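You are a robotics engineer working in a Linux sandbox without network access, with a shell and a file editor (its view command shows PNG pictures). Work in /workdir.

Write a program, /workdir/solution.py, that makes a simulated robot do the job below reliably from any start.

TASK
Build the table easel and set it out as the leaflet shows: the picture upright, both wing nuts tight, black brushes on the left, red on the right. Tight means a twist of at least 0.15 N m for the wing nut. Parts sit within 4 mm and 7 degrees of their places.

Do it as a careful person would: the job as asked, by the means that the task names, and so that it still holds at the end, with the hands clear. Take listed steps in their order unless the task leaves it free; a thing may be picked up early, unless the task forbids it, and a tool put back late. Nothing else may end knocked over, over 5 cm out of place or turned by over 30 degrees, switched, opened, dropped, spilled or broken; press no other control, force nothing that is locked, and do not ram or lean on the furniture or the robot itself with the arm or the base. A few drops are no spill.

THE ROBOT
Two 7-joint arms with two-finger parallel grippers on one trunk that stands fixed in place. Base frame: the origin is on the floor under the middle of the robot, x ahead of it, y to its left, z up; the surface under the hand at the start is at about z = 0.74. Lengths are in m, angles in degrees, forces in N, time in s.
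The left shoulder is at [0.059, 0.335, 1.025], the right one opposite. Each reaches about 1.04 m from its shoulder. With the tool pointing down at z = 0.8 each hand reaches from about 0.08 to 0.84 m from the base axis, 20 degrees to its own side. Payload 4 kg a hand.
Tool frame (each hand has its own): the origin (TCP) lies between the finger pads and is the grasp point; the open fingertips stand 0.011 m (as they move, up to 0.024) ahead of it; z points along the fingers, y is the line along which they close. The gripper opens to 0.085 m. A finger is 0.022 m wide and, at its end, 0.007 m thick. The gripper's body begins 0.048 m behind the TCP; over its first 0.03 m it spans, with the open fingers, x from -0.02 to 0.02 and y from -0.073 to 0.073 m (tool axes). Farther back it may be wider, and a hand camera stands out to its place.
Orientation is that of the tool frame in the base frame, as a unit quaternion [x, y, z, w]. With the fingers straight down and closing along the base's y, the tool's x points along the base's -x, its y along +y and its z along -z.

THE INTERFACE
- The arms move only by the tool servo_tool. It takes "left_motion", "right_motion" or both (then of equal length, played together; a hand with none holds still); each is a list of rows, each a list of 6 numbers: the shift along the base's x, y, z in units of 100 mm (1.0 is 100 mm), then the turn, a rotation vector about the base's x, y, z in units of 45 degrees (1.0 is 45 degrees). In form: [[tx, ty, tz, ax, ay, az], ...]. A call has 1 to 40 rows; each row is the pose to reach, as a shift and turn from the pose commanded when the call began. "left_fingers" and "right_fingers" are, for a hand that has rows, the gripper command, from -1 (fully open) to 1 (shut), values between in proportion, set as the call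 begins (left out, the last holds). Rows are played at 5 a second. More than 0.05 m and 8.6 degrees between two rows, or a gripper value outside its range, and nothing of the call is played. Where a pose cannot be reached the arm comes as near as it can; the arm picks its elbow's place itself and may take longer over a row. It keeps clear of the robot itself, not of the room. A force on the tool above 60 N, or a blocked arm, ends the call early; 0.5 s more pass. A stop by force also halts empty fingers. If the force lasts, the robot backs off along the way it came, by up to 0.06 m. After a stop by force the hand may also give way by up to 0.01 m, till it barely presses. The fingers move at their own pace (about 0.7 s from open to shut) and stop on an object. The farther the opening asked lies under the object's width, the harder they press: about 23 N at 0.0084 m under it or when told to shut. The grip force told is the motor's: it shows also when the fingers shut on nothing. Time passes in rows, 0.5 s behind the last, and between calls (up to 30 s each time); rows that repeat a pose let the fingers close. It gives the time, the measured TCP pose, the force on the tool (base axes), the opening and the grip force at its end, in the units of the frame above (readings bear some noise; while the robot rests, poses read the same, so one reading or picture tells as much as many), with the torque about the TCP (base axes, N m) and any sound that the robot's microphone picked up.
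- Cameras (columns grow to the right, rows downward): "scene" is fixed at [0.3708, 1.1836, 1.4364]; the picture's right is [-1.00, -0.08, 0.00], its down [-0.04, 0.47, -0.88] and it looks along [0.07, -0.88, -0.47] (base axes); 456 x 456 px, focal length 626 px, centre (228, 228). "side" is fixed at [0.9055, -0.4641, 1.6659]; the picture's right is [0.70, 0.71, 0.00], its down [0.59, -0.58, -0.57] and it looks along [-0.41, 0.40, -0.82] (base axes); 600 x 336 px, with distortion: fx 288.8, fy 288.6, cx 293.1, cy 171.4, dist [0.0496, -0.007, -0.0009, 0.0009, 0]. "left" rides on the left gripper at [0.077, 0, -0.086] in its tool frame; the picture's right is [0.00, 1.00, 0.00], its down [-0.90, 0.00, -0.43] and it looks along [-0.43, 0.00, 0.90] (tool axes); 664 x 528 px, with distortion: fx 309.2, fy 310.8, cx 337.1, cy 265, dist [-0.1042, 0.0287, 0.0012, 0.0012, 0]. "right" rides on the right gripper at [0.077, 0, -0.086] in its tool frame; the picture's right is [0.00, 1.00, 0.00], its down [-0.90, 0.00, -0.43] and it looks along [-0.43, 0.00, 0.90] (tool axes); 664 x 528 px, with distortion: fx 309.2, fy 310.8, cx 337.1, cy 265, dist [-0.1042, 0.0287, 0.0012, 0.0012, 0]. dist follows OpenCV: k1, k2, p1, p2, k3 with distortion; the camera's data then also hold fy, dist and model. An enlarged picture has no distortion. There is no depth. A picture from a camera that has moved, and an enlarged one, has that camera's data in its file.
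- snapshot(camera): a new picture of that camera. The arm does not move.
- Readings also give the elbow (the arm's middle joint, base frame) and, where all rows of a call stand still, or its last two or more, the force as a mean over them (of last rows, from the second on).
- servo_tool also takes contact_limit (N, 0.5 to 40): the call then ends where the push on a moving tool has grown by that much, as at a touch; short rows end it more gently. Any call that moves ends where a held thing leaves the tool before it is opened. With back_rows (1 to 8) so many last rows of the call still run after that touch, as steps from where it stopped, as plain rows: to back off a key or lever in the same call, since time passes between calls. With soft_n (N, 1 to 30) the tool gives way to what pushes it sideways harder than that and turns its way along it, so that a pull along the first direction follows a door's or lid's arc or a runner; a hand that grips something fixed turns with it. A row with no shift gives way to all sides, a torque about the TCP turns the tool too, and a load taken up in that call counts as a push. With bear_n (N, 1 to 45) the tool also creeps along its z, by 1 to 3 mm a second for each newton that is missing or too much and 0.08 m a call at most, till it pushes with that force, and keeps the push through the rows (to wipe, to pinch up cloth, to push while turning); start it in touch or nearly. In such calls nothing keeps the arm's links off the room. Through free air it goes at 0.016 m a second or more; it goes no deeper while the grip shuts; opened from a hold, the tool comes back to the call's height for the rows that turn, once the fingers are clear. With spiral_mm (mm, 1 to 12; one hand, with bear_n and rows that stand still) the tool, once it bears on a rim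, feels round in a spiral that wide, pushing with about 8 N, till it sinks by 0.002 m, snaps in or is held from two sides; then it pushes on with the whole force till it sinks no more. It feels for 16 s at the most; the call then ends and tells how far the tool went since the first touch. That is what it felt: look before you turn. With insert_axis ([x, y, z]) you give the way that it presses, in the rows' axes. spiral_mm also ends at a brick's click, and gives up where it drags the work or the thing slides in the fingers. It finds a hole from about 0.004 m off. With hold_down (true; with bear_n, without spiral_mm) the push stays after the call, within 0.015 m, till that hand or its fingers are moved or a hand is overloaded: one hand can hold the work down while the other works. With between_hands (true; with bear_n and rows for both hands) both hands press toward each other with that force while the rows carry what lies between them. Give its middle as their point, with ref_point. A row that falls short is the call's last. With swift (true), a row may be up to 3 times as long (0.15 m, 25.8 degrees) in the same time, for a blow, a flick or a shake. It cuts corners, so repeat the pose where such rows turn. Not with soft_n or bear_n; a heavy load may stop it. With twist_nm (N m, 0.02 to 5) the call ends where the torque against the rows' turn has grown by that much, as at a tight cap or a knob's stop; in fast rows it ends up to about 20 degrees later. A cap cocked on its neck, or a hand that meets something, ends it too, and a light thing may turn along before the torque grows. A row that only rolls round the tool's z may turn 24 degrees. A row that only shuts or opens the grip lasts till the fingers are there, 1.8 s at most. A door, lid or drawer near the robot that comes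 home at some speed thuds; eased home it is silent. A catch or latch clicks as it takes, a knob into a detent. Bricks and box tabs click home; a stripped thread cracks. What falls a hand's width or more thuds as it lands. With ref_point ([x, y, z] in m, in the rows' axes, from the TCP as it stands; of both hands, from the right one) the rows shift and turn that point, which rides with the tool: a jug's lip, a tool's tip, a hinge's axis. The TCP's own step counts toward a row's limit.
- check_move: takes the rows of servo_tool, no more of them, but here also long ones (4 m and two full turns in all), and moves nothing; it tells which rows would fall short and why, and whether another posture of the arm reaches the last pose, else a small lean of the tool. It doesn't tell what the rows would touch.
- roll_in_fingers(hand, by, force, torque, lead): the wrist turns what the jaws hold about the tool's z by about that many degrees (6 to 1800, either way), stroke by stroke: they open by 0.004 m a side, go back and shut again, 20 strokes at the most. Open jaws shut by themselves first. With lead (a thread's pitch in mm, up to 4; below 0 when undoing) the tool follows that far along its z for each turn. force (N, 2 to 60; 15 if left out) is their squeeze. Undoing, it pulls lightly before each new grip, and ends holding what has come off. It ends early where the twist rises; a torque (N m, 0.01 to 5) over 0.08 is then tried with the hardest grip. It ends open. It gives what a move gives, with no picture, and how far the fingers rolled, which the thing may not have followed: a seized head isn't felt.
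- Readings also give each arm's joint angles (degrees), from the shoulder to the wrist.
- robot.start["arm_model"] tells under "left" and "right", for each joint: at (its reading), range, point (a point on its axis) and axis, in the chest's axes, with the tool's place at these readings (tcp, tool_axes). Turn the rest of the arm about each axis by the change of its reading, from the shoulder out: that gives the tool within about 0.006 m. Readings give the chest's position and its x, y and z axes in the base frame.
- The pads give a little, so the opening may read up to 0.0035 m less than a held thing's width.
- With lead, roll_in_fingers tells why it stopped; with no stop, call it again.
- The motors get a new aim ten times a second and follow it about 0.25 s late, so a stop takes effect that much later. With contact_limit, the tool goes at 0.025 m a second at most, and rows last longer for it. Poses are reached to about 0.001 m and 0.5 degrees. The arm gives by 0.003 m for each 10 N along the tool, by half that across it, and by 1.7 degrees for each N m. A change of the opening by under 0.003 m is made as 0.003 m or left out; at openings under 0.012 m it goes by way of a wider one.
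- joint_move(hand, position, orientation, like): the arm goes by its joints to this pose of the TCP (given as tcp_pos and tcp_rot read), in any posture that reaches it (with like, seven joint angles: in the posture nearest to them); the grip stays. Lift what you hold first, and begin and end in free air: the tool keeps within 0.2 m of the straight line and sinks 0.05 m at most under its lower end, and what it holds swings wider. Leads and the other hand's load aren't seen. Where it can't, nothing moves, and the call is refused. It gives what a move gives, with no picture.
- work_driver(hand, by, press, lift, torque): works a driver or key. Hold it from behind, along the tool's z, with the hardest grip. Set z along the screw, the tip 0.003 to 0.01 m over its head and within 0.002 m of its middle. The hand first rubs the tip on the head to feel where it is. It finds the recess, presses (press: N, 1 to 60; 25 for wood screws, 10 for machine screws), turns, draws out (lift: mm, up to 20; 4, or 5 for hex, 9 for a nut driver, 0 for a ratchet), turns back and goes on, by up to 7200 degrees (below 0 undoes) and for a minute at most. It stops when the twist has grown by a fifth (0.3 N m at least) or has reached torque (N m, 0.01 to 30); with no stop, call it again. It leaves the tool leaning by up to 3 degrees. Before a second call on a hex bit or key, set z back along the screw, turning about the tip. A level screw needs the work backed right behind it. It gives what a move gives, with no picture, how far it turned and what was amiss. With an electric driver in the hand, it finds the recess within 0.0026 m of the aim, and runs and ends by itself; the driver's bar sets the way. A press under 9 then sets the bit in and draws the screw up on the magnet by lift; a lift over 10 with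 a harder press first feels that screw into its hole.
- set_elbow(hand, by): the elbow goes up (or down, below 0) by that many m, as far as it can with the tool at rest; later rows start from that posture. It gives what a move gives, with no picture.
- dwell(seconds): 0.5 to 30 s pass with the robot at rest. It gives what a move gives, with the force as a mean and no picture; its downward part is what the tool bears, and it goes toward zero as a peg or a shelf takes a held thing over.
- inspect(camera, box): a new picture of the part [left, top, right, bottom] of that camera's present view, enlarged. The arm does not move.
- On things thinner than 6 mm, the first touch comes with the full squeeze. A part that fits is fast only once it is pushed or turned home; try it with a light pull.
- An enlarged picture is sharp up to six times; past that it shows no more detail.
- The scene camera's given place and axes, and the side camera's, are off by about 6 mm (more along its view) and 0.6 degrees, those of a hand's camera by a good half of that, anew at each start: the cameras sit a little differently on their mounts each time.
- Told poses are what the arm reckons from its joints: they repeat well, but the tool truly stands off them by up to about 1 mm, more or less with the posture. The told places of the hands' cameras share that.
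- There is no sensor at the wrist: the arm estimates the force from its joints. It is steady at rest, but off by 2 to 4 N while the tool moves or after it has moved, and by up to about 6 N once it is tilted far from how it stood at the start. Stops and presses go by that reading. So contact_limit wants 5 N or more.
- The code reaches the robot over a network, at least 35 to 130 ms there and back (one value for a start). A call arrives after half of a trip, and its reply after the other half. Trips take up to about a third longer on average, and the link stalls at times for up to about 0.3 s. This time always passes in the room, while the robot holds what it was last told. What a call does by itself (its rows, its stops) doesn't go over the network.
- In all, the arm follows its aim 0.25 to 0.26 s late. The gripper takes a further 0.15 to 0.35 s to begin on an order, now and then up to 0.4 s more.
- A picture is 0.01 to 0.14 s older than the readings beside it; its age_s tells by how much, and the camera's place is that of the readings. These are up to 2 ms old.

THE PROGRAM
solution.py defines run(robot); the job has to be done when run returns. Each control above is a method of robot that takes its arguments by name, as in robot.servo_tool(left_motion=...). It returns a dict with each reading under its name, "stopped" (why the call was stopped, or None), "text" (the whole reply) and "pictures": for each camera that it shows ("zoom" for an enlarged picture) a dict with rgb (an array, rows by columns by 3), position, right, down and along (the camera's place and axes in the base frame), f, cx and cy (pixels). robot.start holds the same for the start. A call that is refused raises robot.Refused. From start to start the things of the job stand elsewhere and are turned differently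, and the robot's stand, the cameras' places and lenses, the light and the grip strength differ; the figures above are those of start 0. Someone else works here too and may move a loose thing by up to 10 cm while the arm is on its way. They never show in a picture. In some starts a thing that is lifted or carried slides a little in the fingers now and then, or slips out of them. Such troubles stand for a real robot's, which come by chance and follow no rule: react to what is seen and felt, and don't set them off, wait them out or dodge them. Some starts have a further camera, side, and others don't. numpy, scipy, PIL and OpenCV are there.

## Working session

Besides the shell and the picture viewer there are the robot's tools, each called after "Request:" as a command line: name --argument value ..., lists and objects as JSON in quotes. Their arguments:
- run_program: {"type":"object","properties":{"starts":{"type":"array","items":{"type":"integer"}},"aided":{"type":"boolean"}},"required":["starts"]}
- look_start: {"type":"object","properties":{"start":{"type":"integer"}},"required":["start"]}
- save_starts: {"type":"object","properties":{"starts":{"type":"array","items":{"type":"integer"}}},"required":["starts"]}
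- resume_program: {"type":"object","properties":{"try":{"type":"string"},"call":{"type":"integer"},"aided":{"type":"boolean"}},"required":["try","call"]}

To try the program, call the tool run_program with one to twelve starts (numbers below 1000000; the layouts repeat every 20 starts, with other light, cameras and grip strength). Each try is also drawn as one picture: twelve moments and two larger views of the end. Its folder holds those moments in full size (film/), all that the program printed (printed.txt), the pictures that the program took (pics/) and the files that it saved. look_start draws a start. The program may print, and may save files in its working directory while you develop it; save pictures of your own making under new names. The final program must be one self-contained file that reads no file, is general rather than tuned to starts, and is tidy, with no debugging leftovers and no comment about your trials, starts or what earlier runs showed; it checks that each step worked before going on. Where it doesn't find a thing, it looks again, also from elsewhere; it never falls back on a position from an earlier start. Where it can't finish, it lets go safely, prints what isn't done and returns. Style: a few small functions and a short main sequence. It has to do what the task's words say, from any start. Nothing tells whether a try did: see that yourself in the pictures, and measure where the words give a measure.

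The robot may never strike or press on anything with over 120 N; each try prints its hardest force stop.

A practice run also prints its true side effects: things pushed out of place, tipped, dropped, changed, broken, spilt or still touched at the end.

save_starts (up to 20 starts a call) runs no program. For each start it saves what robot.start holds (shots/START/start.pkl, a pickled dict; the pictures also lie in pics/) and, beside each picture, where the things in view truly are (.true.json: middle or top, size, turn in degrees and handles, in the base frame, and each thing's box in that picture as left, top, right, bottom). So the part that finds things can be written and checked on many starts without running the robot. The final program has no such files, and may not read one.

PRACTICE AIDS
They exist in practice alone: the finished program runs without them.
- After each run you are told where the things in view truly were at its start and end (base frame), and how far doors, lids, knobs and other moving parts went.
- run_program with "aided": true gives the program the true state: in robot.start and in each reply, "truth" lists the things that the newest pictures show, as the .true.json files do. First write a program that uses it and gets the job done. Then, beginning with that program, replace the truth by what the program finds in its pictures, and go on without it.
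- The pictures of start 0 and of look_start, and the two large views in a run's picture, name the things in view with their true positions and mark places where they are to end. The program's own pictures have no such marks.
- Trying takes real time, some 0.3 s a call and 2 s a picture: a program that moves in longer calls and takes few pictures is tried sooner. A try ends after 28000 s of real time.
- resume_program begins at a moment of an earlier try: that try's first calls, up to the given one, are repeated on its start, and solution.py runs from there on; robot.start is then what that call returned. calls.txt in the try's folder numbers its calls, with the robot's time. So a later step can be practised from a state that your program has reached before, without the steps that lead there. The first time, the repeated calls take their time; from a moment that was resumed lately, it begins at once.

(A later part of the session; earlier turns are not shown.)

```bash
cd /workdir; cat dev/e_hand.py
```

```text
# ----------------------------------------------------------------------------------------------
# The hands and what stands around them
# ----------------------------------------------------------------------------------------------
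ROOM = 0.018        # the least gap to things on a way through the air
SLIDE = 0.015       # and that much more under a load, which may slide in the fingers
LOOK_LEANS = (10, 25, -10, 40)      # how the wrist may lean toward the shoulder for a look, the best first


class Trouble(Exception):
    """A step did not work."""


class Lost(Trouble):
    """A part is not where it was thought to be."""

    def __init__(self, part):
        super().__init__(f'the {part.kind} is not where it was')
        self.part = part


class Missing(Trouble):
    """A part is nowhere to be seen."""


class Cramped(Trouble):
    """An arm finds no clear way."""


class Part:
    def __init__(self, kind, pose):
        self.kind, self.pose, self.shape = kind, pose, SHAPES[kind]
        self.seat = None        # once it is built in, its place in the base's frame
        self.fast = False       # whether it has been checked there
        self.lay = pose         # where it was last at rest
        self.colour = None
        self.failed = []        # grips that did not work on it

    @property
    def middle(self):
        corners = corners_of(self.shape.boxes)
        return carry(self.pose, (corners.min(axis=0) + corners.max(axis=0)) / 2)

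    @property
    def boxes(self):
        return self.pose @ self.shape.boxes


class Bench:
    """All that is known of the table."""

    def __init__(self, robot):
        self.parts, self.lost = [], []
        self.finds = []                     # the kinds and places of what searches have turned up
        self.strays = np.zeros((0, 6))      # points in the scans, with their colours, that no part accounts for
        self.gaps = np.zeros(0)             # how near to each of them a part has been
        self.clutter = NO_BOXES
        self.table = Shape().solid((0, -1000, 640), (1300, 1000, 740)).boxes
        self.hands = {side: Hand(robot, side, self) for side in SIDES}

    def add(self, part):
        self.parts.append(part)
        self.note(self.strays, self.gaps)

    def all(self, kind):
        return [part for part in self.parts if part.kind == kind]

    @property
    def base(self):
        return self.all('base')[0]

    def seated(self, seat):
        return next((part for part in self.parts if np.array_equal(part.seat, seat)), None)

    @property
    def built(self):
        """The base, the uprights on it, and then the other parts that are in their seats."""
        seated = [part for part in self.parts if part.seat is not None]
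        return [self.base] + sorted(seated, key=lambda part: part.kind != 'upright')

    def screens(self, *but):
        """The boxes of the parts that are at rest, which may hide things from a camera."""
        but += tuple(hand.load for hand in self.hands.values())
        return np.concatenate([NO_BOXES] + [part.boxes for part in self.parts if part not in but])

    def things(self, *but):
        return np.concatenate([self.screens(*but), self.table, self.clutter])

    def obstacles(self, hand):
        return np.concatenate([self.things(), hand.other.boxes()])

    def floor(self, points, *but):
        """The height of whatever would bear a thing laid down at each of the points."""
        heights = np.full(len(points), TABLE)
        for box in self.screens(*but):
            top = box[2, 3] + np.abs(box[2, :3]).max()
            if top < TABLE + 0.065:
                heights[(distance_to([box], np.c_[points[:, :2], np.full(len(points), box[2, 3])]) < MM) & (heights < top)] = top
        return heights

    def distances(self, points):
        """How far each point lies from the nearest part, the trays' bare floors aside."""
        return distance_to([box for part in self.parts for box in part.boxes[part.kind in PACKED:]], points[:, :3])

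    def note(self, points, gaps=np.inf):
        """Keeps the points that no part accounts for, and makes columns to keep clear of where they crowd."""
        gaps = np.minimum(gaps, self.distances(points))
        self.strays, self.gaps, points = points[gaps > 0.005], gaps[gaps > 0.005], points[gaps > 0.025]
        if self.parts:
            points = points[distance_to([self.base.boxes[0] @ np.diag([1, 1, 30, 1])], points[:, :3]) > 0.01]
        voxels, counts = np.unique(np.floor((points[:, :3] - TABLE * Z) / 0.015), axis=0, return_counts=True)
        heights = {(x, y): z for x, y, z in voxels[counts > 30] if z > 0}
        self.clutter = np.array([at(15 * x + 7.5, 15 * y + 7.5, TABLE / MM) @ np.diag([0.0075, 0.0075, 0.015 * (z + 1), 1])
                                 for (x, y), z in heights.items()]).reshape(-1, 4, 4)

    def tops(self, *but):
        """Points on the things that are tall enough to be in a forearm's way."""
        corners = corners_of(self.things(*but))
        return np.unique(np.round(corners[corners[:, 2] > TABLE + 0.15] / 0.03), axis=0) * 0.03


class Hand:
    """One arm with its gripper and camera. pose is where the tool is meant to be, felt where it reads."""

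    def __init__(self, robot, side, bench):
        self.robot, self.side, self.bench = robot, side, bench
        self.chain = Chain(robot.start, side)
        self.mount, self.bias = np.zeros(6), np.eye(4)
        self.lens = View(robot.start['pictures'][side], self.mount)
        self.load = None                        # the part in the fingers
        self.hold = self.taken = None           # its pose in the tool's frame: now, and as it was taken
        self.width = 0.0                        # the opening as it was taken
        self.blind = False                      # whether it has turned in the fingers, so that its pose is unknown
        self.misses = 0                         # how often the hand has failed to put it in
        self.bearable = BEARABLE
        self.read(robot.start)
        self.pose = self.felt

    @property
    def other(self):
        return self.bench.hands['left' if self.side == 'right' else 'right']

    @property
    def felt(self):
        return self.told @ self.bias

    def boxes(self):
        """The gripper in the base frame."""
        return self.felt @ gripper_boxes(round(self.opening, 3))

    def read(self, reply):
        self.told = shift(*reply[self.side + '_tcp_pos'])
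        self.told[:3, :3] = Rotation.from_quat(reply[self.side + '_tcp_rot']).as_matrix()
        self.joints = np.array(reply[self.side + '_joint angles'], float)
        self.force = np.array(reply[self.side + '_ft_force'], float)
        self.torque = np.array(reply[self.side + '_ft_torque'], float)
        self.opening = reply[self.side + '_opening']
        if self.load:
            self.load.pose = self.felt @ self.hold
            if self.opening < self.width - 3.5 * MM or 'left the tool' in (reply['stopped'] or ''):
                self.feel_for_load()

    def feel_for_load(self):
        """Finds out whether the load has slipped out of the fingers or has only turned in them."""
        part, self.load = self.load, None
        self.read(self.robot.dwell(seconds=1.5))
        self.pose = self.felt
        if self.opening < 1.2 * MM:
            raise Lost(part)
        self.catch(part, self.hold, self.width * (not self.blind))

    def has_rolled(self, part, width):
        """Tells whether the part is a nut that has rolled from between its wing tips onto its barrel."""
        return part.kind == 'nut' and width > 30 * MM and abs(self.opening - 13.7 * MM) < MM

    def catch(self, part, hold, width):
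        """Keeps a part that was pinched at that width and has turned in the fingers, and calls for a new plan."""
        if self.has_rolled(part, width):
            self.pick_up(part, hold @ rz(np.degrees(np.arctan2(hold[1, 1], hold[1, 0]))), blind=False)
        else:
            self.pick_up(part, hold, blind=True)
        raise Trouble(f'the {part.kind} has turned in the fingers')

    def pick_up(self, part, hold, blind):
        self.load, self.hold, self.taken, self.width, self.blind, self.misses = part, hold, hold, self.opening, blind, 0

    @property
    def grip(self):
        """The grip that the hand has on its load."""
        return types.SimpleNamespace(pose=inv(self.hold), width=self.width, open=self.width + 9 * MM, blind=self.blind)

    def let_go(self):
        self.load = None
        self.fingers(self.width + 9 * MM)

    def back_off(self, distance):
        """Draws the fingers back along themselves."""
        start = self.felt if apart(self.pose, self.felt)[0] > 3 * MM else self.pose
        clear = start @ shift(z=-0.015)
        self.follow(line(start, clear, 0.005) + line(clear, start @ shift(z=-distance), 0.015))
        self.pose = self.felt

    def follow(self, poses, **options):
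        """Plays one row for each pose. Gives the reason if it was stopped."""
        for first in range(0, len(poses), 40):
            some = poses[first:first + 40]
            rows = [[*(place_of(pose) - place_of(self.pose)) * 10, *turn_of(pose @ inv(self.pose)) / 45] for pose in some]
            try:
                reply = self.robot.servo_tool(**{self.side + '_motion': np.round(rows, 6).tolist()}, **options)
            except self.robot.Refused as refusal:
                raise Trouble(str(refusal)) from refusal
            self.read(reply)
            astray = reply['stopped'] or 'bear_n' in options or 'soft_n' in options
            self.pose = self.felt if astray else some[-1]
            if reply['stopped']:
                return reply['stopped']
        return None

    def go(self, *poses, step=0.025, **options):
        return self.follow(path_through([self.pose, *poses], step)[1:] + [poses[-1]], **options)

    def aim(self, pose):
        """Goes to a pose nearby, and then makes up for what the arm is off by."""
        for _ in range(3):
            self.go(pose, step=0.004)
            if apart(self.felt, pose)[0] < 0.6 * MM:
                break
            self.settle()

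    def creep(self, pose, way, step, limit):
        """Goes along the way to the pose, unless it is held up twice on end by limit N. Gives the way that is left."""
        left, stalls = (place_of(pose) - place_of(self.felt)) @ way, 0
        for _ in range(12):
            stop = self.go(moved(pose, -max(left - 1.5 * MM, 0) * way), pose, step=step, contact_limit=limit)
            before, left = left, (place_of(pose) - place_of(self.felt)) @ way
            stalls = stalls + 1 if left > before - 1.2 * MM else 0
            trace('  creep', left * 1000, stop and 'stop', self.force)
            if not stop or left < 1.2 * MM or stalls > 1:
                break
        return left

    def fingers(self, opening):
        command = float(np.clip(1 - 2 * opening / FULL_OPENING, -1, 1))
        self.follow([self.pose], **{self.side + '_fingers': command})

    def look(self, points=None):
        """A new picture from this hand's camera, enlarged about the points if they fill little of it."""
        box = None
        if points is not None:
            self.lens.told = self.felt @ CAMERA
            pixels = self.lens.project(points)
            middle, half = (pixels.max(axis=0) + pixels.min(axis=0)) / 2, np.ptp(pixels, axis=0) / 2 + 12
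            half = np.array(self.lens.size) / 2 * max(0.2, *(2 * half / self.lens.size))
            if half[0] < 0.4 * self.lens.size[0]:
                middle = np.clip(middle, half, self.lens.size - half)
                box = [int(value) for value in (*middle - half, *middle + half)]
        if box:
            picture = self.robot.inspect(camera=self.side, box=box)['pictures']['zoom']
        else:
            picture = self.robot.snapshot(camera=self.side)['pictures'][self.side]
        view = View(picture, self.mount)
        self.bias = inv(self.told) @ view.told @ inv(CAMERA)
        self.settle()
        view.screens = np.concatenate([self.boxes()[:11], self.other.boxes()])
        if self.load:
            self.load.pose = self.felt @ self.hold
        return view

    def look_past_load(self, points=None):
        """Like look, for fitting other things than the load."""
        view = self.look(points)
        if self.load:
            view.screens = np.concatenate([view.screens, self.load.boxes])
        return view

    def settle(self):
        """With the tool in free air, brings the pose that it is meant to have nearer to the one that it has."""
        distance, angle = apart(self.pose, self.felt)
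        self.pose = self.felt if distance > 2 * MM or angle > 0.8 else line(self.pose, self.felt, distance / 3.5 + 1e-9)[0]

    def travel(self, goal, then=(), short=False):
        """Takes the tool to the goal by a clear way, in a posture that lets it go on through the poses in then.

        With short it stays in free air, before the last straight piece."""
        for ahead in (None, 0.42, 0.55):
            if ahead:
                self.rise_to(ahead, 0.25 * SIDES[self.side], 1.12)
            route = self.best_route(goal, then)
            if route:
                return self.drive(*route[:2], route[2][:1] if short else route[2])
        raise Cramped('there is no clear way for the arm')

    def drive(self, leave, posture, arrive):
        """Servoes through some poses, swings to the posture if there is one, and servoes through the others."""
        if posture is None:
            stop = self.follow(leave + arrive + arrive[-1:])
        else:
            stop = self.follow(leave) or self.swing(posture) or self.go(arrive[0]) or self.follow(arrive[1:] + arrive[-1:])
        if stop or apart(self.felt, arrive[-1])[0] > max(6 * MM, self.gap_finder()(self.felt) * 2):
            self.pose = self.felt
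            trace('short', arrive[-1], self.felt, self.joints, posture)
            raise Trouble(stop or 'the arm fell short')
        self.settle()

    def best_route(self, goal, then=()):
        """The first route that is about as good as can be, else the best of them, else None."""
        self.mind_surroundings()
        wanted = self.chain.postures_for([goal, *then], self.joints)
        if not wanted:
            raise Trouble('the arm cannot reach there')
        best = np.inf, None
        for cost, route in itertools.islice(self.routes(goal, then, wanted), 60):
            best = min(best, (cost, route), key=lambda option: option[0])
            if best[0] < wanted[0][0] + 0.6:
                break
        return best[1]

    def routes(self, goal, then, wanted):
        """Clear routes to the goal with their costs, the shortest first."""
        chain, gap = self.chain, self.gap_finder(SLIDE)
        limit = max(self.bearable, chain.strain(self.joints[None])[0] + 1)
        onward = path_through([goal, *then], 0.1, 20)
        outs = [(out, *chain.track(self.joints, line(self.pose, out, 0.03), limit)) for out in self.ways_out(self.pose)]
        pairs = itertools.product([out[:2] for out in outs if np.isfinite(out[2][0])], self.ways_out(goal))
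        for (out, start), back in sorted(pairs, key=lambda pair: length_of([self.pose, pair[0][0], pair[1], goal])):
            leave = [] if out is self.pose else line(self.pose, out, 0.02) + [out]
            arrive = [back] if back is goal else [back] + line(back, goal, 0.02)
            if all(gap(pose) > ROOM for pose in line(out, back, 0.015, 4)):
                end, strain = chain.track(start, line(out, back, 0.04) + arrive, limit)
                cost = 0.02 * strain[0] + chain.track(end, onward)[1][0]
                yield cost, (leave + line(out, back, 0.04), None, arrive)
            for cost, posture in wanted:
                end, strain = chain.track(posture, line(goal, back, 0.03))
                postures = np.linspace(start[0], end[0], int(np.abs(end - start).max() / 2) + 2)
                worst = max(strain[0], *chain.strain(postures))
                if worst < limit and all(gap(pose) > ROOM for pose in chain.forward(postures)[0]):
                    yield cost + 0.02 * strain[0] + 0.3, (leave, end[0], arrive)

    def mind_surroundings(self):
        self.chain.avoid = np.concatenate([self.other.chain.column, self.other.chain.limbs(self.other.joints)[0]])
        self.chain.tops = self.bench.tops()

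    def gap_finder(self, slid=0.0):
        """A function that tells how near to things the gripper and its load, if it slid down, come with the tool at a pose."""
        gripper, obstacles = gripper_boxes(round(self.opening, 3)), self.bench.obstacles(self)
        load = self.hold @ self.load.shape.boxes if self.load else NO_BOXES
        return lambda pose: clearance(np.concatenate([pose @ gripper, pose @ load, moved(pose, -slid * Z) @ load]),
                                      obstacles, ROOM + MM)

    def ways_out(self, pose):
        """Poses in free air that the tool gets to in a straight line without coming nearer to anything."""
        gap, air = self.gap_finder(), self.gap_finder(SLIDE)
        least, found = min(gap(pose) - 1.5 * MM, 0.011), [pose] * bool(air(pose) > ROOM)
        for way in unit([Z, Z - X, Z - 0.2 * X, Z - pose[:3, 2], -pose[:3, 2], Z + 0.3 * Y, Z - 0.3 * Y]):
            for step in range(1, 27):
                out = moved(pose, 0.01 * step * way)
                if gap(out) < least:
                    break
                if step in (4, 8, 15, 26) and air(out) > ROOM and all(apart(out, other)[0] > 0.035 for other in found):
                    found.append(out)
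        return found

    def swing(self, posture):
        """Moves the joints straight to the posture, a piece at a time."""
        for step in np.linspace(self.joints, posture, int(np.abs(posture - self.joints).max() / 50) + 2)[1:]:
            pose = self.chain.forward(step)[0][0]
            try:
                reply = self.robot.joint_move(hand=self.side, position=place_of(pose).tolist(), like=step.tolist(),
                                              orientation=Rotation.from_matrix(pose[:3, :3]).as_quat().tolist())
            except self.robot.Refused as refusal:
                trace('refused', refusal, self.joints, step)
                return str(refusal)
            self.read(reply)
            self.pose = self.felt
            if reply['stopped']:
                return reply['stopped']
        return None

    def travel_to_easiest(self, goals, flaw=lambda goal: 0):
        """Goes to one of the goals; the earlier ones in the list are the better."""
        self.mind_surroundings()
        gap = self.gap_finder(SLIDE)
        goals = [goal for goal in goals if gap(goal) > ROOM]
        costs = [self.chain.effort([goal], self.joints) + 0.03 * rank + 3 * flaw(goal) for rank, goal in enumerate(goals)]
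        for rank in np.argsort(costs)[:min(5, np.isfinite(costs).sum())]:
            route = self.best_route(goals[rank])
            if route:
                return self.drive(*route)
        raise Cramped('there is no room for the hand')

    @property
    def yaw(self):
        return yaw_of(self.pose @ ry(180))

    def go_and_look(self, target, distance, yaws=None, leans=LOOK_LEANS, points=None, unlike=None):
        """A view of the target from about that distance, the wrist leant toward the shoulder, unlike another view."""
        yaws = self.yaw + np.array([0, 35, -35, 80, -80, 180]) if yaws is None else yaws
        axis = unit(np.cross(Z, self.chain.points[1] - target))
        eye = place_of(CAMERA) + distance * unit((-0.26, 0, 0.97))
        goals = [shift(*target) @ turn(axis * lean) @ pointing(yaw, 0) @ shift(*-eye) for lean in leans for yaw in yaws]
        things, spot = self.bench.screens(), around(shift(*target + 0.015 * Z), 0.012)
        eyes = [place_of(goal @ CAMERA) for goal in goals]
        self.travel_to_easiest([goal for goal, eye in zip(goals, eyes)
                                if not (unlike and np.linalg.norm(eye - place_of(unlike.pose)) < 0.35 * distance)],
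                               lambda goal: hidden(place_of(goal @ CAMERA), spot, things).mean())
        return self.look_past_load(points)

    def scan(self):
        """Three views, each a small step from the first."""
        camera, views = self.pose @ CAMERA, [self.look()]
        for step in (shift(x=0.04), shift(y=0.04)):
            self.travel(camera @ step @ inv(CAMERA))
            views.append(self.look())
        return views

    def rise_to(self, x, y, z):
        """Goes to that place, pointing down."""
        self.travel_to_easiest([shift(x, y, z) @ pointing(self.yaw + more, 0) for more in (0, 25, -25, 60, -60)])

    def park(self):
        """Takes the hand out of the other's way."""
        place = np.array([0.38, 0.45 * SIDES[self.side], 1.1])
        if np.linalg.norm(place_of(self.pose) - place) > 0.03:
            self.rise_to(*place)
```

```bash
cd /workdir; cat dev/d_parts.py
```

```text
# ----------------------------------------------------------------------------------------------
# The kit, in mm. Each part's frame has x away from the robot, y to the left and z up as it is laid out.
# ----------------------------------------------------------------------------------------------
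TABLE = 0.74
SIDES = {'right': -1, 'left': 1}
SOCKETS = shift(0.0572, 0, 0.055) @ ry(11)      # the top of the leaning block, in the base's frame
FOOT = SOCKETS @ shift(z=-0.030)                # midway between the feet of the uprights
STUD = shift(z=0.226)                           # the tip of an upright's screw
CAMERA = shift(0.077, 0, -0.086) @ turn([-19.93, -19.93, 88.4])
FULL_OPENING = 0.0853
TIPS = [0, 1, 5, 6]                             # which of the gripper's boxes are the fingers' ends


def at(x=0.0, y=0.0, z=0.0):
    """A shift given in mm."""
    return shift(x * MM, y * MM, z * MM)


def base_shape():
    shape = Shape(8).block((-100, -150, 0), (100, 150, 18.4)).block((-21, -85, -40), (21, 85, 0), SOCKETS)
    for side in (-1, 1):
        shape.square(0, 60 * side, 0, 18.6, SOCKETS)
        shape.block((0, 128.2 * side - 14, 18), (90, 128.2 * side + 14, 53.6))
        shape.ring(18, 128.2 * side, 53.6, 5.4, count=12).ring(72, 128.2 * side, 53.6, 5.4, count=12)
        shape.ring(-62.2, 112.2 * side, 27.8, 22.7).ring(-62.2, 112.2 * side, 27.8, 26)
        for yaw in range(0, 360, 45):
            shape.solid((23.5, -9, 18), (24.5, 9, 27.5), at(-62.2, 112.2 * side) @ rz(yaw))
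        for low, high in (((24, 20), (28, 56)), ((-28, 20), (-24, 56)), ((-28, 56), (28, 60))):
            shape.block((*low, 18.4), (*high, 24), at(-64.2) @ rz(90 - 90 * side), foot=True)
    return shape


def tray_shape(front, holder_x, holder_size):
    shape = Shape(10).solid((front, -115, 0), (front + 300, 115, 6))
    for inset in (0, 5):
        x0, x1, y = front + inset, front + 300 - inset, 115 - inset
        shape.outline([(x0, -y, 9.6), (x1, -y, 9.6), (x1, y, 9.6), (x0, y, 9.6)])
    for x in (front, front + 295):
        shape.solid((x, -115, 0), (x + 5, 115, 10))
    for y in (-115, 110):
        shape.solid((front, y, 0), (front + 300, y + 5, 10))
    width, length, height = holder_size
    return shape.block((holder_x - width / 2, -length / 2, 6), (holder_x + width / 2, length / 2, height))


def wood_tray_shape():
    shape = tray_shape(-165, 108, (32.8, 168, 32.5))
    for x in (40, 62):
        shape.solid((x, -62, 6), (x + 8, -38, 25.5)).solid((x, 38, 6), (x + 8, 62, 25.5))
    for y in (-35, 35):
        shape.solid((-81, y - 5, 6), (-45, y + 5, 14)).solid((-136, y - 5, 6), (-120, y + 5, 13))
    return shape


def small_tray_shape():
    shape = tray_shape(-156, 117, (30, 200, 37.5))
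    for y in (25, 75):
        shape.solid((-60, y - 7, 6), (-36, y + 7, 23)).solid((-76, y - 2.5, 6), (-65, y + 2.5, 14))
        shape.solid((-66, -y - 5, 6), (-56, -y + 5, 14))
    return shape


def stud_shape(count):
    """The screw on top of an upright, about its tip."""
    shape = Shape().ring(0, 0, 0, 2.05, count=count).ring(0, 0, -1, 2.95, count=count, soft=True)
    return shape.rod((0, 0, -10), (0, 0, -1.5), 2.95, count=count // 2).solid((-1.4, -1.4, -21), (1.4, 1.4, 0))


def upright_shape():
    shape = Shape(8).block((-9, -9, 0), (9, 9, 201), foot=True).solid((-7, -7, 201), (7, 7, 205))
    shape.outline([(-7, -7, 205), (7, -7, 205), (7, 7, 205), (-7, 7, 205)])
    for side in (rz(0), rz(90), rz(180), rz(270)):
        shape.edge((9, -9, 0), (9, 9, 0), X, frame=side, count=8)
    for side in (rz(0), rz(180)):
        shape.ring(0, 0, 9, 3.1, frame=at(z=50) @ side @ ry(90), count=12)
    return shape.include(stud_shape(8), STUD)


def peg_shape():
    shape = Shape().rod((-13, 0, 0), (-1, 0, 0), 7).rod((5, 0, 0), (22, 0, 0), 3).solid((-16, -5, -5), (0, 5, 5))
    shape.ring(0, 0, -0.2, 7, frame=ry(90), soft=True).ring(0, 0, 15.45, 6.6, frame=ry(-90), soft=True)
    return shape.ring(0, 0, 25.2, 2.5, frame=ry(90), count=16, soft=True).solid((0, -2, -2), (25, 2, 2))


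def slider_shape(length, thickness, lip):
    """The ledge or the clamp bar: a slat with two square holes and a lip along its front."""
    shape = Shape(6).block((-24, -length / 2, 0), (24, length / 2, thickness), foot=True)
    shape.block((-24, -length / 2, lip[0]), (-20, length / 2, lip[1]))
    return shape.square(7, 60, thickness, 19.2).square(7, -60, thickness, 19.2)


def rail_shape():
    return Shape(6).block((-12, -80, 0), (12, 80, 10), foot=True).ring(0, 60, 10, 3.66).ring(0, -60, 10, 3.66)


def nut_shape():
    shape = Shape(2).rod((0, 0, 1), (0, 0, 8), 7.1, count=5).solid((-4.5, -4.5, 0), (4.5, 4.5, 9))
    shape.ring(0, 0, 0, 7.1, face=-Z, wall=True).ring(0, 0, 0, 3.2, face=-Z, count=12)
    shape.ring(0, 0, 9.1, 7.15, wall=True).ring(0, 0, 9.1, 3.25, count=12)
    wing = np.array([(7.7, 2), (13.2, 4.8), (16, 15), (15.1, 17), (12.8, 17.9), (10, 18), (8.2, 16.3), (5.6, 8.8)])
    for side in (rz(0), rz(180)):
        shape.solid((-1.7, 8.5, 6), (1.7, 13.5, 17), side)
        for a, b in zip(wing, wing[1:]):
            count, out = int(np.ceil(np.linalg.norm(b - a) / 1.6)), unit(np.cross((0, *(b - a)), X))
            shape.edge((1.7, *a), (1.7, *b), X, out, side, count).edge((-1.7, *a), (-1.7, *b), -X, out, side, count)
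    return shape


def pot_shape():
    shape = Shape().ring(0, 0, 42, 22, count=36, wall=True).ring(0, 0, 42, 19, count=36).rod((0, 0, 4), (0, 0, 38), 22)
    shape.ring(0, 0, 0.3, 22, face=-Z, count=24, wall=True)
    for yaw in (0, 45, 90, 135):
        shape.solid((-20, -8.4, 0), (20, 8.4, 41), rz(yaw))
    return shape


def brush_shape():
    shape = Shape().rod((0, 0, 5), (0, 0, 35), 4.0, 4.46, count=8).rod((0, 0, 35), (0, 0, 60), 4.46, 4.8, count=6)
    shape.rod((0, 0, 60), (0, 0, 85), 4.8, 5.3, count=6).rod((0, 0, 85), (0, 0, 110), 5.3, 4.9, count=6)
    shape.ring(0, 0, 110.5, 5, face=None, count=24).ring(0, 0, 138.5, 4.3, face=None, count=24)
    shape.ring(0, 0, 0.3, 2.6, face=-Z, count=16, wall=True)
    return shape.solid((-3, -3, 3), (3, 3, 168)).solid((-1.5, -1.5, 0), (1.5, 1.5, 3))


SHAPES = {
    'base': base_shape(), 'wood tray': wood_tray_shape(), 'small tray': small_tray_shape(),
    'upright': upright_shape(), 'peg': peg_shape(), 'ledge': slider_shape(190, 16, (16, 23)),
    'picture': Shape(6).block((-6, -74, 0), (6, 74, 105), foot=True), 'clamp bar': slider_shape(170, 14.2, (-7, 0)),
    'head rail': rail_shape(), 'washer': Shape().ring(0, 0, 2, 9, count=32).ring(0, 0, 2, 3.4).solid((-6, -6, 0), (6, 6, 2)),
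    'nut': nut_shape(), 'palette': Shape(5).block((-23, -55, 0), (23, 55, 16), foot=True), 'pot': pot_shape(),
    'brush': brush_shape(),
}

# Where the parts are packed, in their tray's frame.
PACKED = {
    'wood tray': [('upright', at(108, -60, 6)), ('upright', at(108, 60, 6)), ('ledge', at(0, 0, 6)),
                  ('picture', at(55, 0, 6)), ('clamp bar', at(-65, 0, 14.4)), ('head rail', at(-128, 0, 13))],
    'small tray': [('peg', at(-62, 75, 21)), ('peg', at(-62, 25, 21)), ('washer', at(-61, -25, 15)),
                   ('washer', at(-61, -75, 15)), ('palette', at(0, 0, 6))]
                  + [('brush', at(117, y, 6)) for y in (75, 25, -25, -75)],
}

# The ways in which a loose part may lie, the handiest first: its middle over the origin and its length along y.
RESTS = {
    'upright': [at(0, 113, 9) @ rx(90) @ rz(roll) for roll in (-90, 0)],
    'peg': [at(0, -4.5, 7) @ rz(90), at(z=16) @ ry(-90)],
    'ledge': [at(), at(-11, 0, 24) @ ry(90), at(11, 0, 24) @ ry(-90), at(z=19.5) @ ry(171)],
    'picture': [at(), at(-52.5, 0, 6) @ ry(90), at(52.5, 0, 6) @ ry(-90)],
    'clamp bar': [at(z=3.7) @ ry(9), at(-4, 0, 24) @ ry(90), at(4, 0, 24) @ ry(-90), at(z=14.2) @ ry(180)],
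    'head rail': [at(), at(-5, 0, 12) @ ry(90)],
    'washer': [at()],
    'nut': [at(), at(-9, 0, 7) @ ry(90), at(-7, 0, 11.4) @ ry(124), at(-9, 0, 7) @ ry(90) @ rz(-19),
            at(-9, 0, 7) @ ry(90) @ rz(19), at(z=18) @ ry(180)],
    'palette': [at(), at(-8, 0, 23) @ ry(90), at(z=16) @ ry(180)],
    'pot': [at(), at(-21, 0, 22) @ ry(90)],
    'brush': [at(0, 84, 5) @ rx(90)],
}
ON_STUD = ('washer', 'nut')
LOOSE = ('pot', 'nut')                                  # the parts that come unpacked, two of each
CHANCE = {'nut': 0.12, 'peg': 0.12, 'washer': 0.12}     # the support that any jumble of edges may add to a small part
# How far a part may lean, about its x and its y, as it is let go, and still drop into its rest.
LEANS = {'upright': (20, 20), 'peg': (30, 30), 'ledge': (10, 52), 'picture': (1, 1), 'clamp bar': (10, 52), 'head rail': (20, 50),
         'washer': (1, 1), 'nut': (28, 28), 'palette': (10, 52), 'pot': (15, 15), 'brush': (20, 20)}
FOOTPRINTS = {'base': (200, 300), 'upright': (18, 226), 'peg': (14, 40), 'ledge': (48, 190), 'picture': (105, 148),
              'clamp bar': (48, 170), 'head rail': (24, 160), 'washer': (18, 18), 'nut': (26, 26), 'palette': (46, 110),
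              'pot': (44, 44), 'brush': (10, 168)}

# The logarithms of red over green and of green over blue.
CHROMAS = {'nut': (0.16, 0.5), 'pot': (-0.42, -0.22), 'clamp bar': (0.34, 0.22), 'peg': (0.34, 0.22),
           'upright': (0.28, 0.42), 'ledge': (0.28, 0.42), 'head rail': (0.28, 0.42)}
HUES = {'clamp bar': 0.2}       # the least match in colour, where it has to tell a part from the trays' wood


def finger_tip(opening):
    """How far the fingertips stand ahead of the TCP, in mm."""
    return np.sqrt(57 ** 2 - (opening / MM / 2 - 5) ** 2) - 32.7


@functools.lru_cache(maxsize=None)
def gripper_boxes(opening):
    """The gripper, its camera and the wrist in the tool's frame."""
    half, tip, shape = opening / MM / 2, finger_tip(opening), Shape()
    lean = np.degrees(np.arcsin((half - 5) / 57))
    for side in (rz(0), rz(180)):
        shape.solid((-11, half, tip - 38), (11, half + 7.3, tip), side)
        shape.solid((-8, half + 7, tip - 38), (8, half + 13.5, tip - 5), side)
        shape.solid((-14, half + 3, tip - 58), (14, half + 31, tip - 39), side)
        shape.solid((-19.5, -6, -6), (19.5, 6, 62), side @ at(0, 12.7, -77) @ rx(-lean))
        shape.solid((-14, -7, -48), (14, 8, 0), side @ at(0, half + 26, tip - 49) @ rx(36 - 0.85 * lean))
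    shape.solid((-20, -37, -92), (20, 37, -48)).solid((-55, -20, -128), (-20, 20, -78)).solid((63, -22, -122), (100, 22, -80))
    shape.solid((-38, -38, -150), (38, 38, -90)).solid((-45, -45, -345), (45, 45, -150))
    return shape.solid((45, -47, -185), (75, 47, -150)).boxes


def pad_shape(opening):
    half, tip = opening / MM / 2, finger_tip(opening)
    shape = Shape(4)
    for side in (rz(0), rz(180)):
        shape.block((-11.3, half, tip - 37), (11.3, half + 7.1, tip - 0.2), side, foot=True)
    return shape
```

```bash
cd /workdir; ls runs | tail -15; cat dev/seg.sh; grep -n "tip \|TROUBLE\|CHECK\|checkpoint" runs/038_start131/log.txt | sed -n 1,60p | cut -c1-150
```

```text
037_start117
037_start118
037_start80
038_start108
038_start121
038_start124
038_start125
038_start127
038_start128
038_start130
038_start131
038_start133
038_start135
038_start138
038_start139
#!/bin/bash
# seg.sh run from to [pattern to drop]
cat /workdir/runs/$1*/log.txt | awk -F'[][ ]' -v a=$2 -v b=$3 '$2>=a && $2<=b' | grep -v "    later\|  upright <\|  rectangle\|checkpoint trouble" | grep -Ev "${4:-XXXX}" | sed 's/ [0-9]*s\]/]/; s/  */ /g' | awk '!s[$0]++' | cut -c1-${W:-170}
76:[122 247s] === checkpoint survey
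77:[122 247s] === checkpoint near
86:[142 286s] === checkpoint hover upright
113:[165 316s] === checkpoint done upright
122:[177 335s] === checkpoint hover upright
151:[200 365s] === checkpoint done upright
162:[219 402s] === checkpoint hover peg
186:[277 470s] === checkpoint done peg
196:[295 500s] === checkpoint hover peg
220:[349 562s] === checkpoint done peg
231:[363 589s] === checkpoint hover ledge
262:[384 622s] === checkpoint done ledge
273:[398 644s] === checkpoint hover picture
291:[429 691s] === checkpoint done picture
301:[444 716s] === checkpoint hover clamp bar
326:[462 740s] === checkpoint done clamp bar
337:[475 762s] === checkpoint hover head rail
364:[493 785s] === checkpoint done head rail
375:[513 818s] === checkpoint hover washer
388:[524 833s] tip -3.02
413:[549 873s] tip -6.34
426:[572 911s] TROUBLE washer the washer is not where it was
427:[572 911s] === checkpoint trouble
663:[1066 1708s] TROUBLE washer the washer was not found
664:[1066 1708s] === checkpoint trouble
674:[1080 1730s] === checkpoint hover washer
685:[1090 1743s] tip -3.94
719:[1117 1788s] tip -4.68
752:[1146 1832s] tip 0.126
787:[1175 1881s] tip -1.16
822:[1202 1922s] tip -0.213
861:[1235 1971s] tip -0.162
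886:[1255 2006s] TROUBLE washer the washer did not enter its seat
887:[1255 2006s] === checkpoint trouble
897:[1263 2027s] === checkpoint set down washer
907:[1279 2051s] === checkpoint hover washer
923:[1291 2067s] tip -0.498
933:[1298 2077s] === checkpoint done washer
1032:[1520 2479s] TROUBLE washer the washer is not where it was
1033:[1520 2479s] === checkpoint trouble
1279:[2007 3276s] TROUBLE washer the washer was not found
1280:[2007 3276s] === checkpoint trouble
1545:[2600 4246s] TROUBLE washer the washer was not found
1546:[2600 4246s] === checkpoint trouble
```

```bash
cd /workdir; cat dev/b_view.py
```

```text
# ----------------------------------------------------------------------------------------------
# Pictures, and fitting shapes to the edges in them
# ----------------------------------------------------------------------------------------------
BAND = 190          # how many rows of two pictures are matched at a time


class View:
    """A picture with its lens. mount holds the correction of its camera's told pose."""

    def __init__(self, picture, mount, screens=NO_BOXES):
        self.rgb = np.asarray(picture['rgb'])
        self.size = self.rgb.shape[1::-1]
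        self.focal = np.array([picture['f'], picture.get('fy', picture['f'])])
        self.centre = np.array([picture['cx'], picture['cy']]) - 0.5
        self.dist = np.array(picture.get('dist', np.zeros(5)), float)
        self.told = shift(*picture['position'])
        axes = np.array([picture[key] for key in ('right', 'down', 'along')], float).T
        self.told[:3, :3] = Rotation.from_matrix(axes).as_matrix()
        self.mount = mount
        self.screens = screens
        self.tone = cv2.GaussianBlur(np.log(self.rgb.astype(np.float32) + 25), (0, 0), 0.8)

    @property
    def pose(self):
        return self.told @ nudge(self.mount)

    def grey(self):
        """The colour that most of the picture's plain, light surfaces have."""
        colours = self.rgb[::4, ::4].reshape(-1, 3) + 4.0
        plain = (colours.max(axis=1) < 1.3 * colours.min(axis=1)) & (colours.min(axis=1) > 60)
        return np.median(colours[plain] if plain.any() else colours, axis=0)

    def project(self, points):
        """Pixels of points of the base frame; far outside the picture for those behind the camera."""
        local = carry(inv(self.pose), points)
        depth = np.maximum(local[..., 2], 1e-3)
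        x, y = np.clip(local[..., 0] / depth, -2, 2), np.clip(local[..., 1] / depth, -2, 2)
        k1, k2, p1, p2, k3 = self.dist
        r2 = x * x + y * y
        gain = 1 + r2 * (k1 + r2 * (k2 + r2 * k3))
        bent = (x * gain + 2 * p1 * x * y + p2 * (r2 + 2 * x * x), y * gain + p1 * (r2 + 2 * y * y) + 2 * p2 * x * y)
        return np.stack(bent, -1) * self.focal + self.centre

    def inside(self, pixels, border=3):
        return np.all((pixels >= border) & (pixels < np.array(self.size) - 1 - border), axis=-1)

    def sample(self, image, pixels):
        """The image's values at an array of pixels of two or three dimensions."""
        grid = np.asarray(pixels, np.float32)
        grid = grid[None] if grid.ndim == 2 else grid
        values = cv2.remap(image, grid[..., 0], grid[..., 1], cv2.INTER_LINEAR, borderMode=cv2.BORDER_REPLICATE)
        return values[0] if np.ndim(pixels) == 2 else values

    def contour(self, shape, pose, screens=NO_BOXES):
        """The shape's edge points that this view shows: points and tangents in the shape's frame."""
        eye = place_of(self.pose)
        points, tangents, facing = shape.contour(carry(inv(pose), eye))
        world = carry(pose, points)
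        index = np.flatnonzero(facing & self.inside(self.project(world)))
        index = index[~hidden(eye, world[index], np.concatenate([pose @ shape.boxes, self.screens, screens]))]
        return points[index], tangents[index]

    def edge_pixels(self, pose, points, tangents):
        """Pixels of edge points, the edges' normals in the picture, and the pixels that a mm makes there."""
        pixels = self.project(carry(pose, points))
        along = unit(self.project(carry(pose, points + 0.2 * MM * tangents)) - pixels)
        scale = self.focal[0] * MM / np.linalg.norm(carry(pose, points) - place_of(self.pose), axis=-1)
        return pixels, along[..., ::-1] * (1, -1), scale

    def find_edges(self, pixels, normals, reach):
        """Looks along each normal for the edge that is strongest and near: its offset in pixels and its strength."""
        span = int(np.ceil(np.max(reach, initial=2))) + 2
        steps = np.arange(-span, span + 0.1, 0.5)
        line = pixels[:, None] + steps[None, :, None] * normals[:, None]
        along = (normals[:, ::-1] * (1, -1))[:, None]
        profile = sum(self.sample(self.tone, line + k * along) for k in (-1.5, 0, 1.5)) / 3
        slope = np.linalg.norm(profile[:, 4:] - profile[:, :-4], axis=2)
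        steps = steps[3:-3]
        left, middle, right = slope[:, :-2], slope[:, 1:-1], slope[:, 2:]
        peak = (middle >= left) & (middle > right) & (np.abs(steps) <= reach[:, None])
        merit = peak * np.minimum(middle, 0.35) * np.exp(-0.5 * (steps / (0.7 * reach[:, None])) ** 2)
        best = np.arange(len(pixels)), merit.argmax(axis=1)
        bend = np.minimum(left[best] - 2 * middle[best] + right[best], -1e-6)
        offset = steps[best[1]] + np.clip(0.25 * (left[best] - right[best]) / bend, -0.5, 0.5)
        return offset, middle[best] * peak[best]

    def contrast(self, shape, pose, changes, blur, screens=NO_BOXES):
        """How well the picture's edges, give or take blur mm, suit the shape at each pose @ change."""
        points, tangents = self.contour(shape, pose, screens)
        if len(points) < 8:
            return np.zeros(len(changes))
        pick = np.unique(np.linspace(0, len(points) - 1, 160).astype(int))
        ends = np.stack([points[pick], points[pick] + MM * tangents[pick]])
        gap = max(1.0, blur * np.median(self.edge_pixels(pose, points, tangents)[2]))
        scores = []
        for some in np.array_split(pose @ changes, len(changes) // 2000 + 1):
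            pixels, ahead = self.project(np.einsum('mij,enj->emni', some[:, :3, :3], ends) + some[:, None, :3, 3])
            across = unit(ahead - pixels)[..., ::-1] * (gap, -gap)
            step = np.linalg.norm(self.sample(self.tone, pixels + across) - self.sample(self.tone, pixels - across), axis=2)
            scores.append((np.minimum(step, 0.45) * self.inside(pixels)).mean(axis=1))
        return np.concatenate(scores) / 0.45


def grid(*ranges):
    """Small poses: every mix of the six ranges (half width, step), as for nudge; None leaves one out."""
    axes = [np.arange(-r[0], r[0] + 1e-6, r[1]) if r else [0.0] for r in ranges + (None,) * (6 - len(ranges))]
    mixes = np.stack(np.meshgrid(*axes), -1).reshape(-1, 6)
    poses = np.tile(np.eye(4), (len(mixes), 1, 1))
    poses[:, :3, :3] = Rotation.from_rotvec(mixes[:, 3:], degrees=True).as_matrix()
    poses[:, :3, 3] = mixes[:, :3] * MM
    return poses


def candidates(views, shape, pose, changes, blur, screens=NO_BOXES, count=3):
    """The few distinct poses among pose @ changes that suit the views best, each with a score from 0 to 1."""
    scores = np.mean([view.contrast(shape, pose, changes, blur, screens) for view in views], axis=0)
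    corners = np.einsum('mij,nj->mni', changes[:, :3], np.c_[corners_of(shape.boxes[:2]), np.ones(8 * len(shape.boxes[:2]))])
    found = []
    while len(found) < count and scores.max() >= 0:
        best = scores.argmax()
        found.append((pose @ changes[best], scores[best]))
        scores[np.linalg.norm(corners - corners[best], axis=2).max(axis=1) < 2.5 * blur * MM] = -1
    return found


def search(views, shape, pose, changes, blur, screens=NO_BOXES):
    return candidates(views, shape, pose, changes, blur, screens, 1)[0]


def edge_errors(view, shape, pose, reach, screens):
    """How far the picture's edges lie off the shape's, in mm, and how that changes with its pose, the camera's and its size."""
    points, tangents = view.contour(shape, pose, screens)
    if len(points) < 2:
        return np.zeros(0), np.zeros((0, 13)), np.zeros(0), np.zeros(0, bool)
    pixels, normals, scale = view.edge_pixels(pose, points, tangents)
    offset, strength = view.find_edges(pixels, normals, np.maximum(reach * scale, 2))
    steps = [nudge(step) for step in 0.01 * np.eye(6)]
    poses = [pose @ step for step in steps] + [view.pose @ inv(step) @ inv(view.pose) @ pose for step in steps]
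    middle, growth = points.mean(axis=0), 1 + 0.01 * MM / np.linalg.norm(points.std(axis=0))
    poses.append(pose @ shift(*middle) @ np.diag([growth, growth, growth, 1]) @ shift(*-middle))
    slopes = np.stack([((view.project(carry(other, points)) - pixels) * normals).sum(axis=1) for other in poses], 1)
    return offset / scale, 100 * slopes / scale[:, None], np.hypot(0.12, 0.3 / scale), strength > 0.05


def refine(views, shape, pose, spread, reaches=(3, 2, 1, 0.7), screens=NO_BOXES, fingers=None):
    """Fits the pose to the views' edges; spread is how far off it may be, in mm and degrees, as for nudge.

    Given the shape of the fingers in the views, it fits the mount that they share too. Gives the pose and
    the share of the shape's edges that the views bear out."""
    spread = np.maximum(np.r_[spread, np.repeat((3, 0.5), 3) * bool(fingers), 0.2], 1e-3)
    total, support = np.zeros(13), 0.0
    for reach in reaches:
        found = [edge_errors(view, shape, pose @ nudge(total[:6]), reach, screens) for view in views]
        for view in views if fingers else ():
            found.append(edge_errors(view, fingers, view.told @ inv(CAMERA), reach, NO_BOXES))
            found[-1][1][:, [0, 1, 2, 3, 4, 5, 12]] = 0
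        errors, slopes, noise, seen = map(np.concatenate, zip(*found))
        if len(errors) < 6:
            return pose, 0.0
        trust = seen / noise ** 2 * min(1, (60 if fingers else 12) * len(views) / len(errors))
        step = np.zeros(13)
        for width in [0.7] * 3 + [0.3] * 5:
            weights = trust / (1 + ((errors - slopes @ step) / np.maximum(width * reach, 1.5 * noise)) ** 2) ** 2
            step = np.linalg.solve(slopes.T @ (slopes * weights[:, None]) + np.diag(spread ** -2),
                                   slopes.T @ (weights * errors) - total / spread ** 2)
        total[:12] += step[:12]
        if fingers:
            views[0].mount += step[6:12]
        support = np.mean(seen & (np.abs(errors - slopes @ step) < 0.25 + 1.5 * noise))
    return pose @ nudge(total[:6]), support


def backing(views, shape, pose, rival, screens):
    """The share of the shape's edges that the views bear out, among those that a rival pose would have elsewhere."""
    errors, slopes, noise, seen = map(np.concatenate, zip(*[edge_errors(view, shape, pose, 0.7, screens) for view in views]))
    change = inv(pose) @ rival
    telling = np.abs(slopes[:, :6] @ np.r_[place_of(change) / MM, turn_of(change)]) > 1
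    return (seen & (np.abs(errors) < 0.25 + 1.5 * noise))[telling].sum() / max(telling.sum(), 10)


def relocate(views, shape, pose, spread, changes, screens=NO_BOXES):
    """Like refine, but it also tries whether the shape has made one of the changes."""
    best, support = refine(views, shape, pose, spread, screens=screens)
    for guess, _ in candidates(views, shape, pose, changes, 1.2, screens) if support < 0.97 else ():
        other, better = refine(views, shape, guess, spread, (2, 1, 0.7), screens)
        if better > support and backing(views, shape, other, best, screens) > backing(views, shape, best, other, screens) + 0.25:
            best, support = other, better
    return best, support


def stereo(top, first, second, third):
    """The points that two views from a small step apart show sharply and that a third bears out, in a band from top down.

    Gives rows of place, and colour over the table's grey."""
    way = carry(inv(first.pose), place_of(second.pose))
    down = unit(np.cross(Z, way))
    pixels = np.stack(np.meshgrid(np.arange(-380, 380), np.arange(top - 24, top + BAND + 24), [300]), -1)[:, :, 0]
    rays = pixels / 300 @ np.array([unit(way), down, np.cross(unit(way), down)]) @ first.pose[:3, :3].T
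    spots = [view.project(place_of(view.pose) + rays) for view in (first, second)]
    tones = [view.sample(view.tone, spot) for view, spot in zip((first, second), spots)]
    matcher = cv2.StereoSGBM_create(0, 80, 5, 600, 2400, 1, 31, 15, 80, 1, cv2.STEREO_SGBM_MODE_HH)
    shifts = matcher.compute(*[np.clip((tone - 3.2) * 104, 0, 255).astype(np.uint8) for tone in tones]) / 16
    points = place_of(first.pose) + rays * 300 * np.linalg.norm(way) / np.maximum(shifts, 1)[..., None]
    grain, misfit = (cv2.blur(np.abs(tones[0] - other).max(axis=2), (5, 5))
                     for other in (np.roll(tones[0], 2, axis=1), third.sample(third.tone, third.project(points))))
    sure = (shifts > 8) & (cv2.morphologyEx(shifts, cv2.MORPH_GRADIENT, np.ones((5, 5))) < 1.2) & first.inside(spots[0], 6)
    sure &= (grain > 0.06) & (misfit < 0.7 * grain + 0.02) & (pixels[..., 1] >= top) & (pixels[..., 1] < top + BAND)
    if not sure.any():
        return np.zeros((0, 6))
    points, colours = points[sure], (first.sample(first.rgb, spots[0])[sure] + 4.0) / first.grey
    return np.c_[points, colours][second.inside(second.project(points), 6) & (distance_to(first.screens, points) > 0.04)]
```

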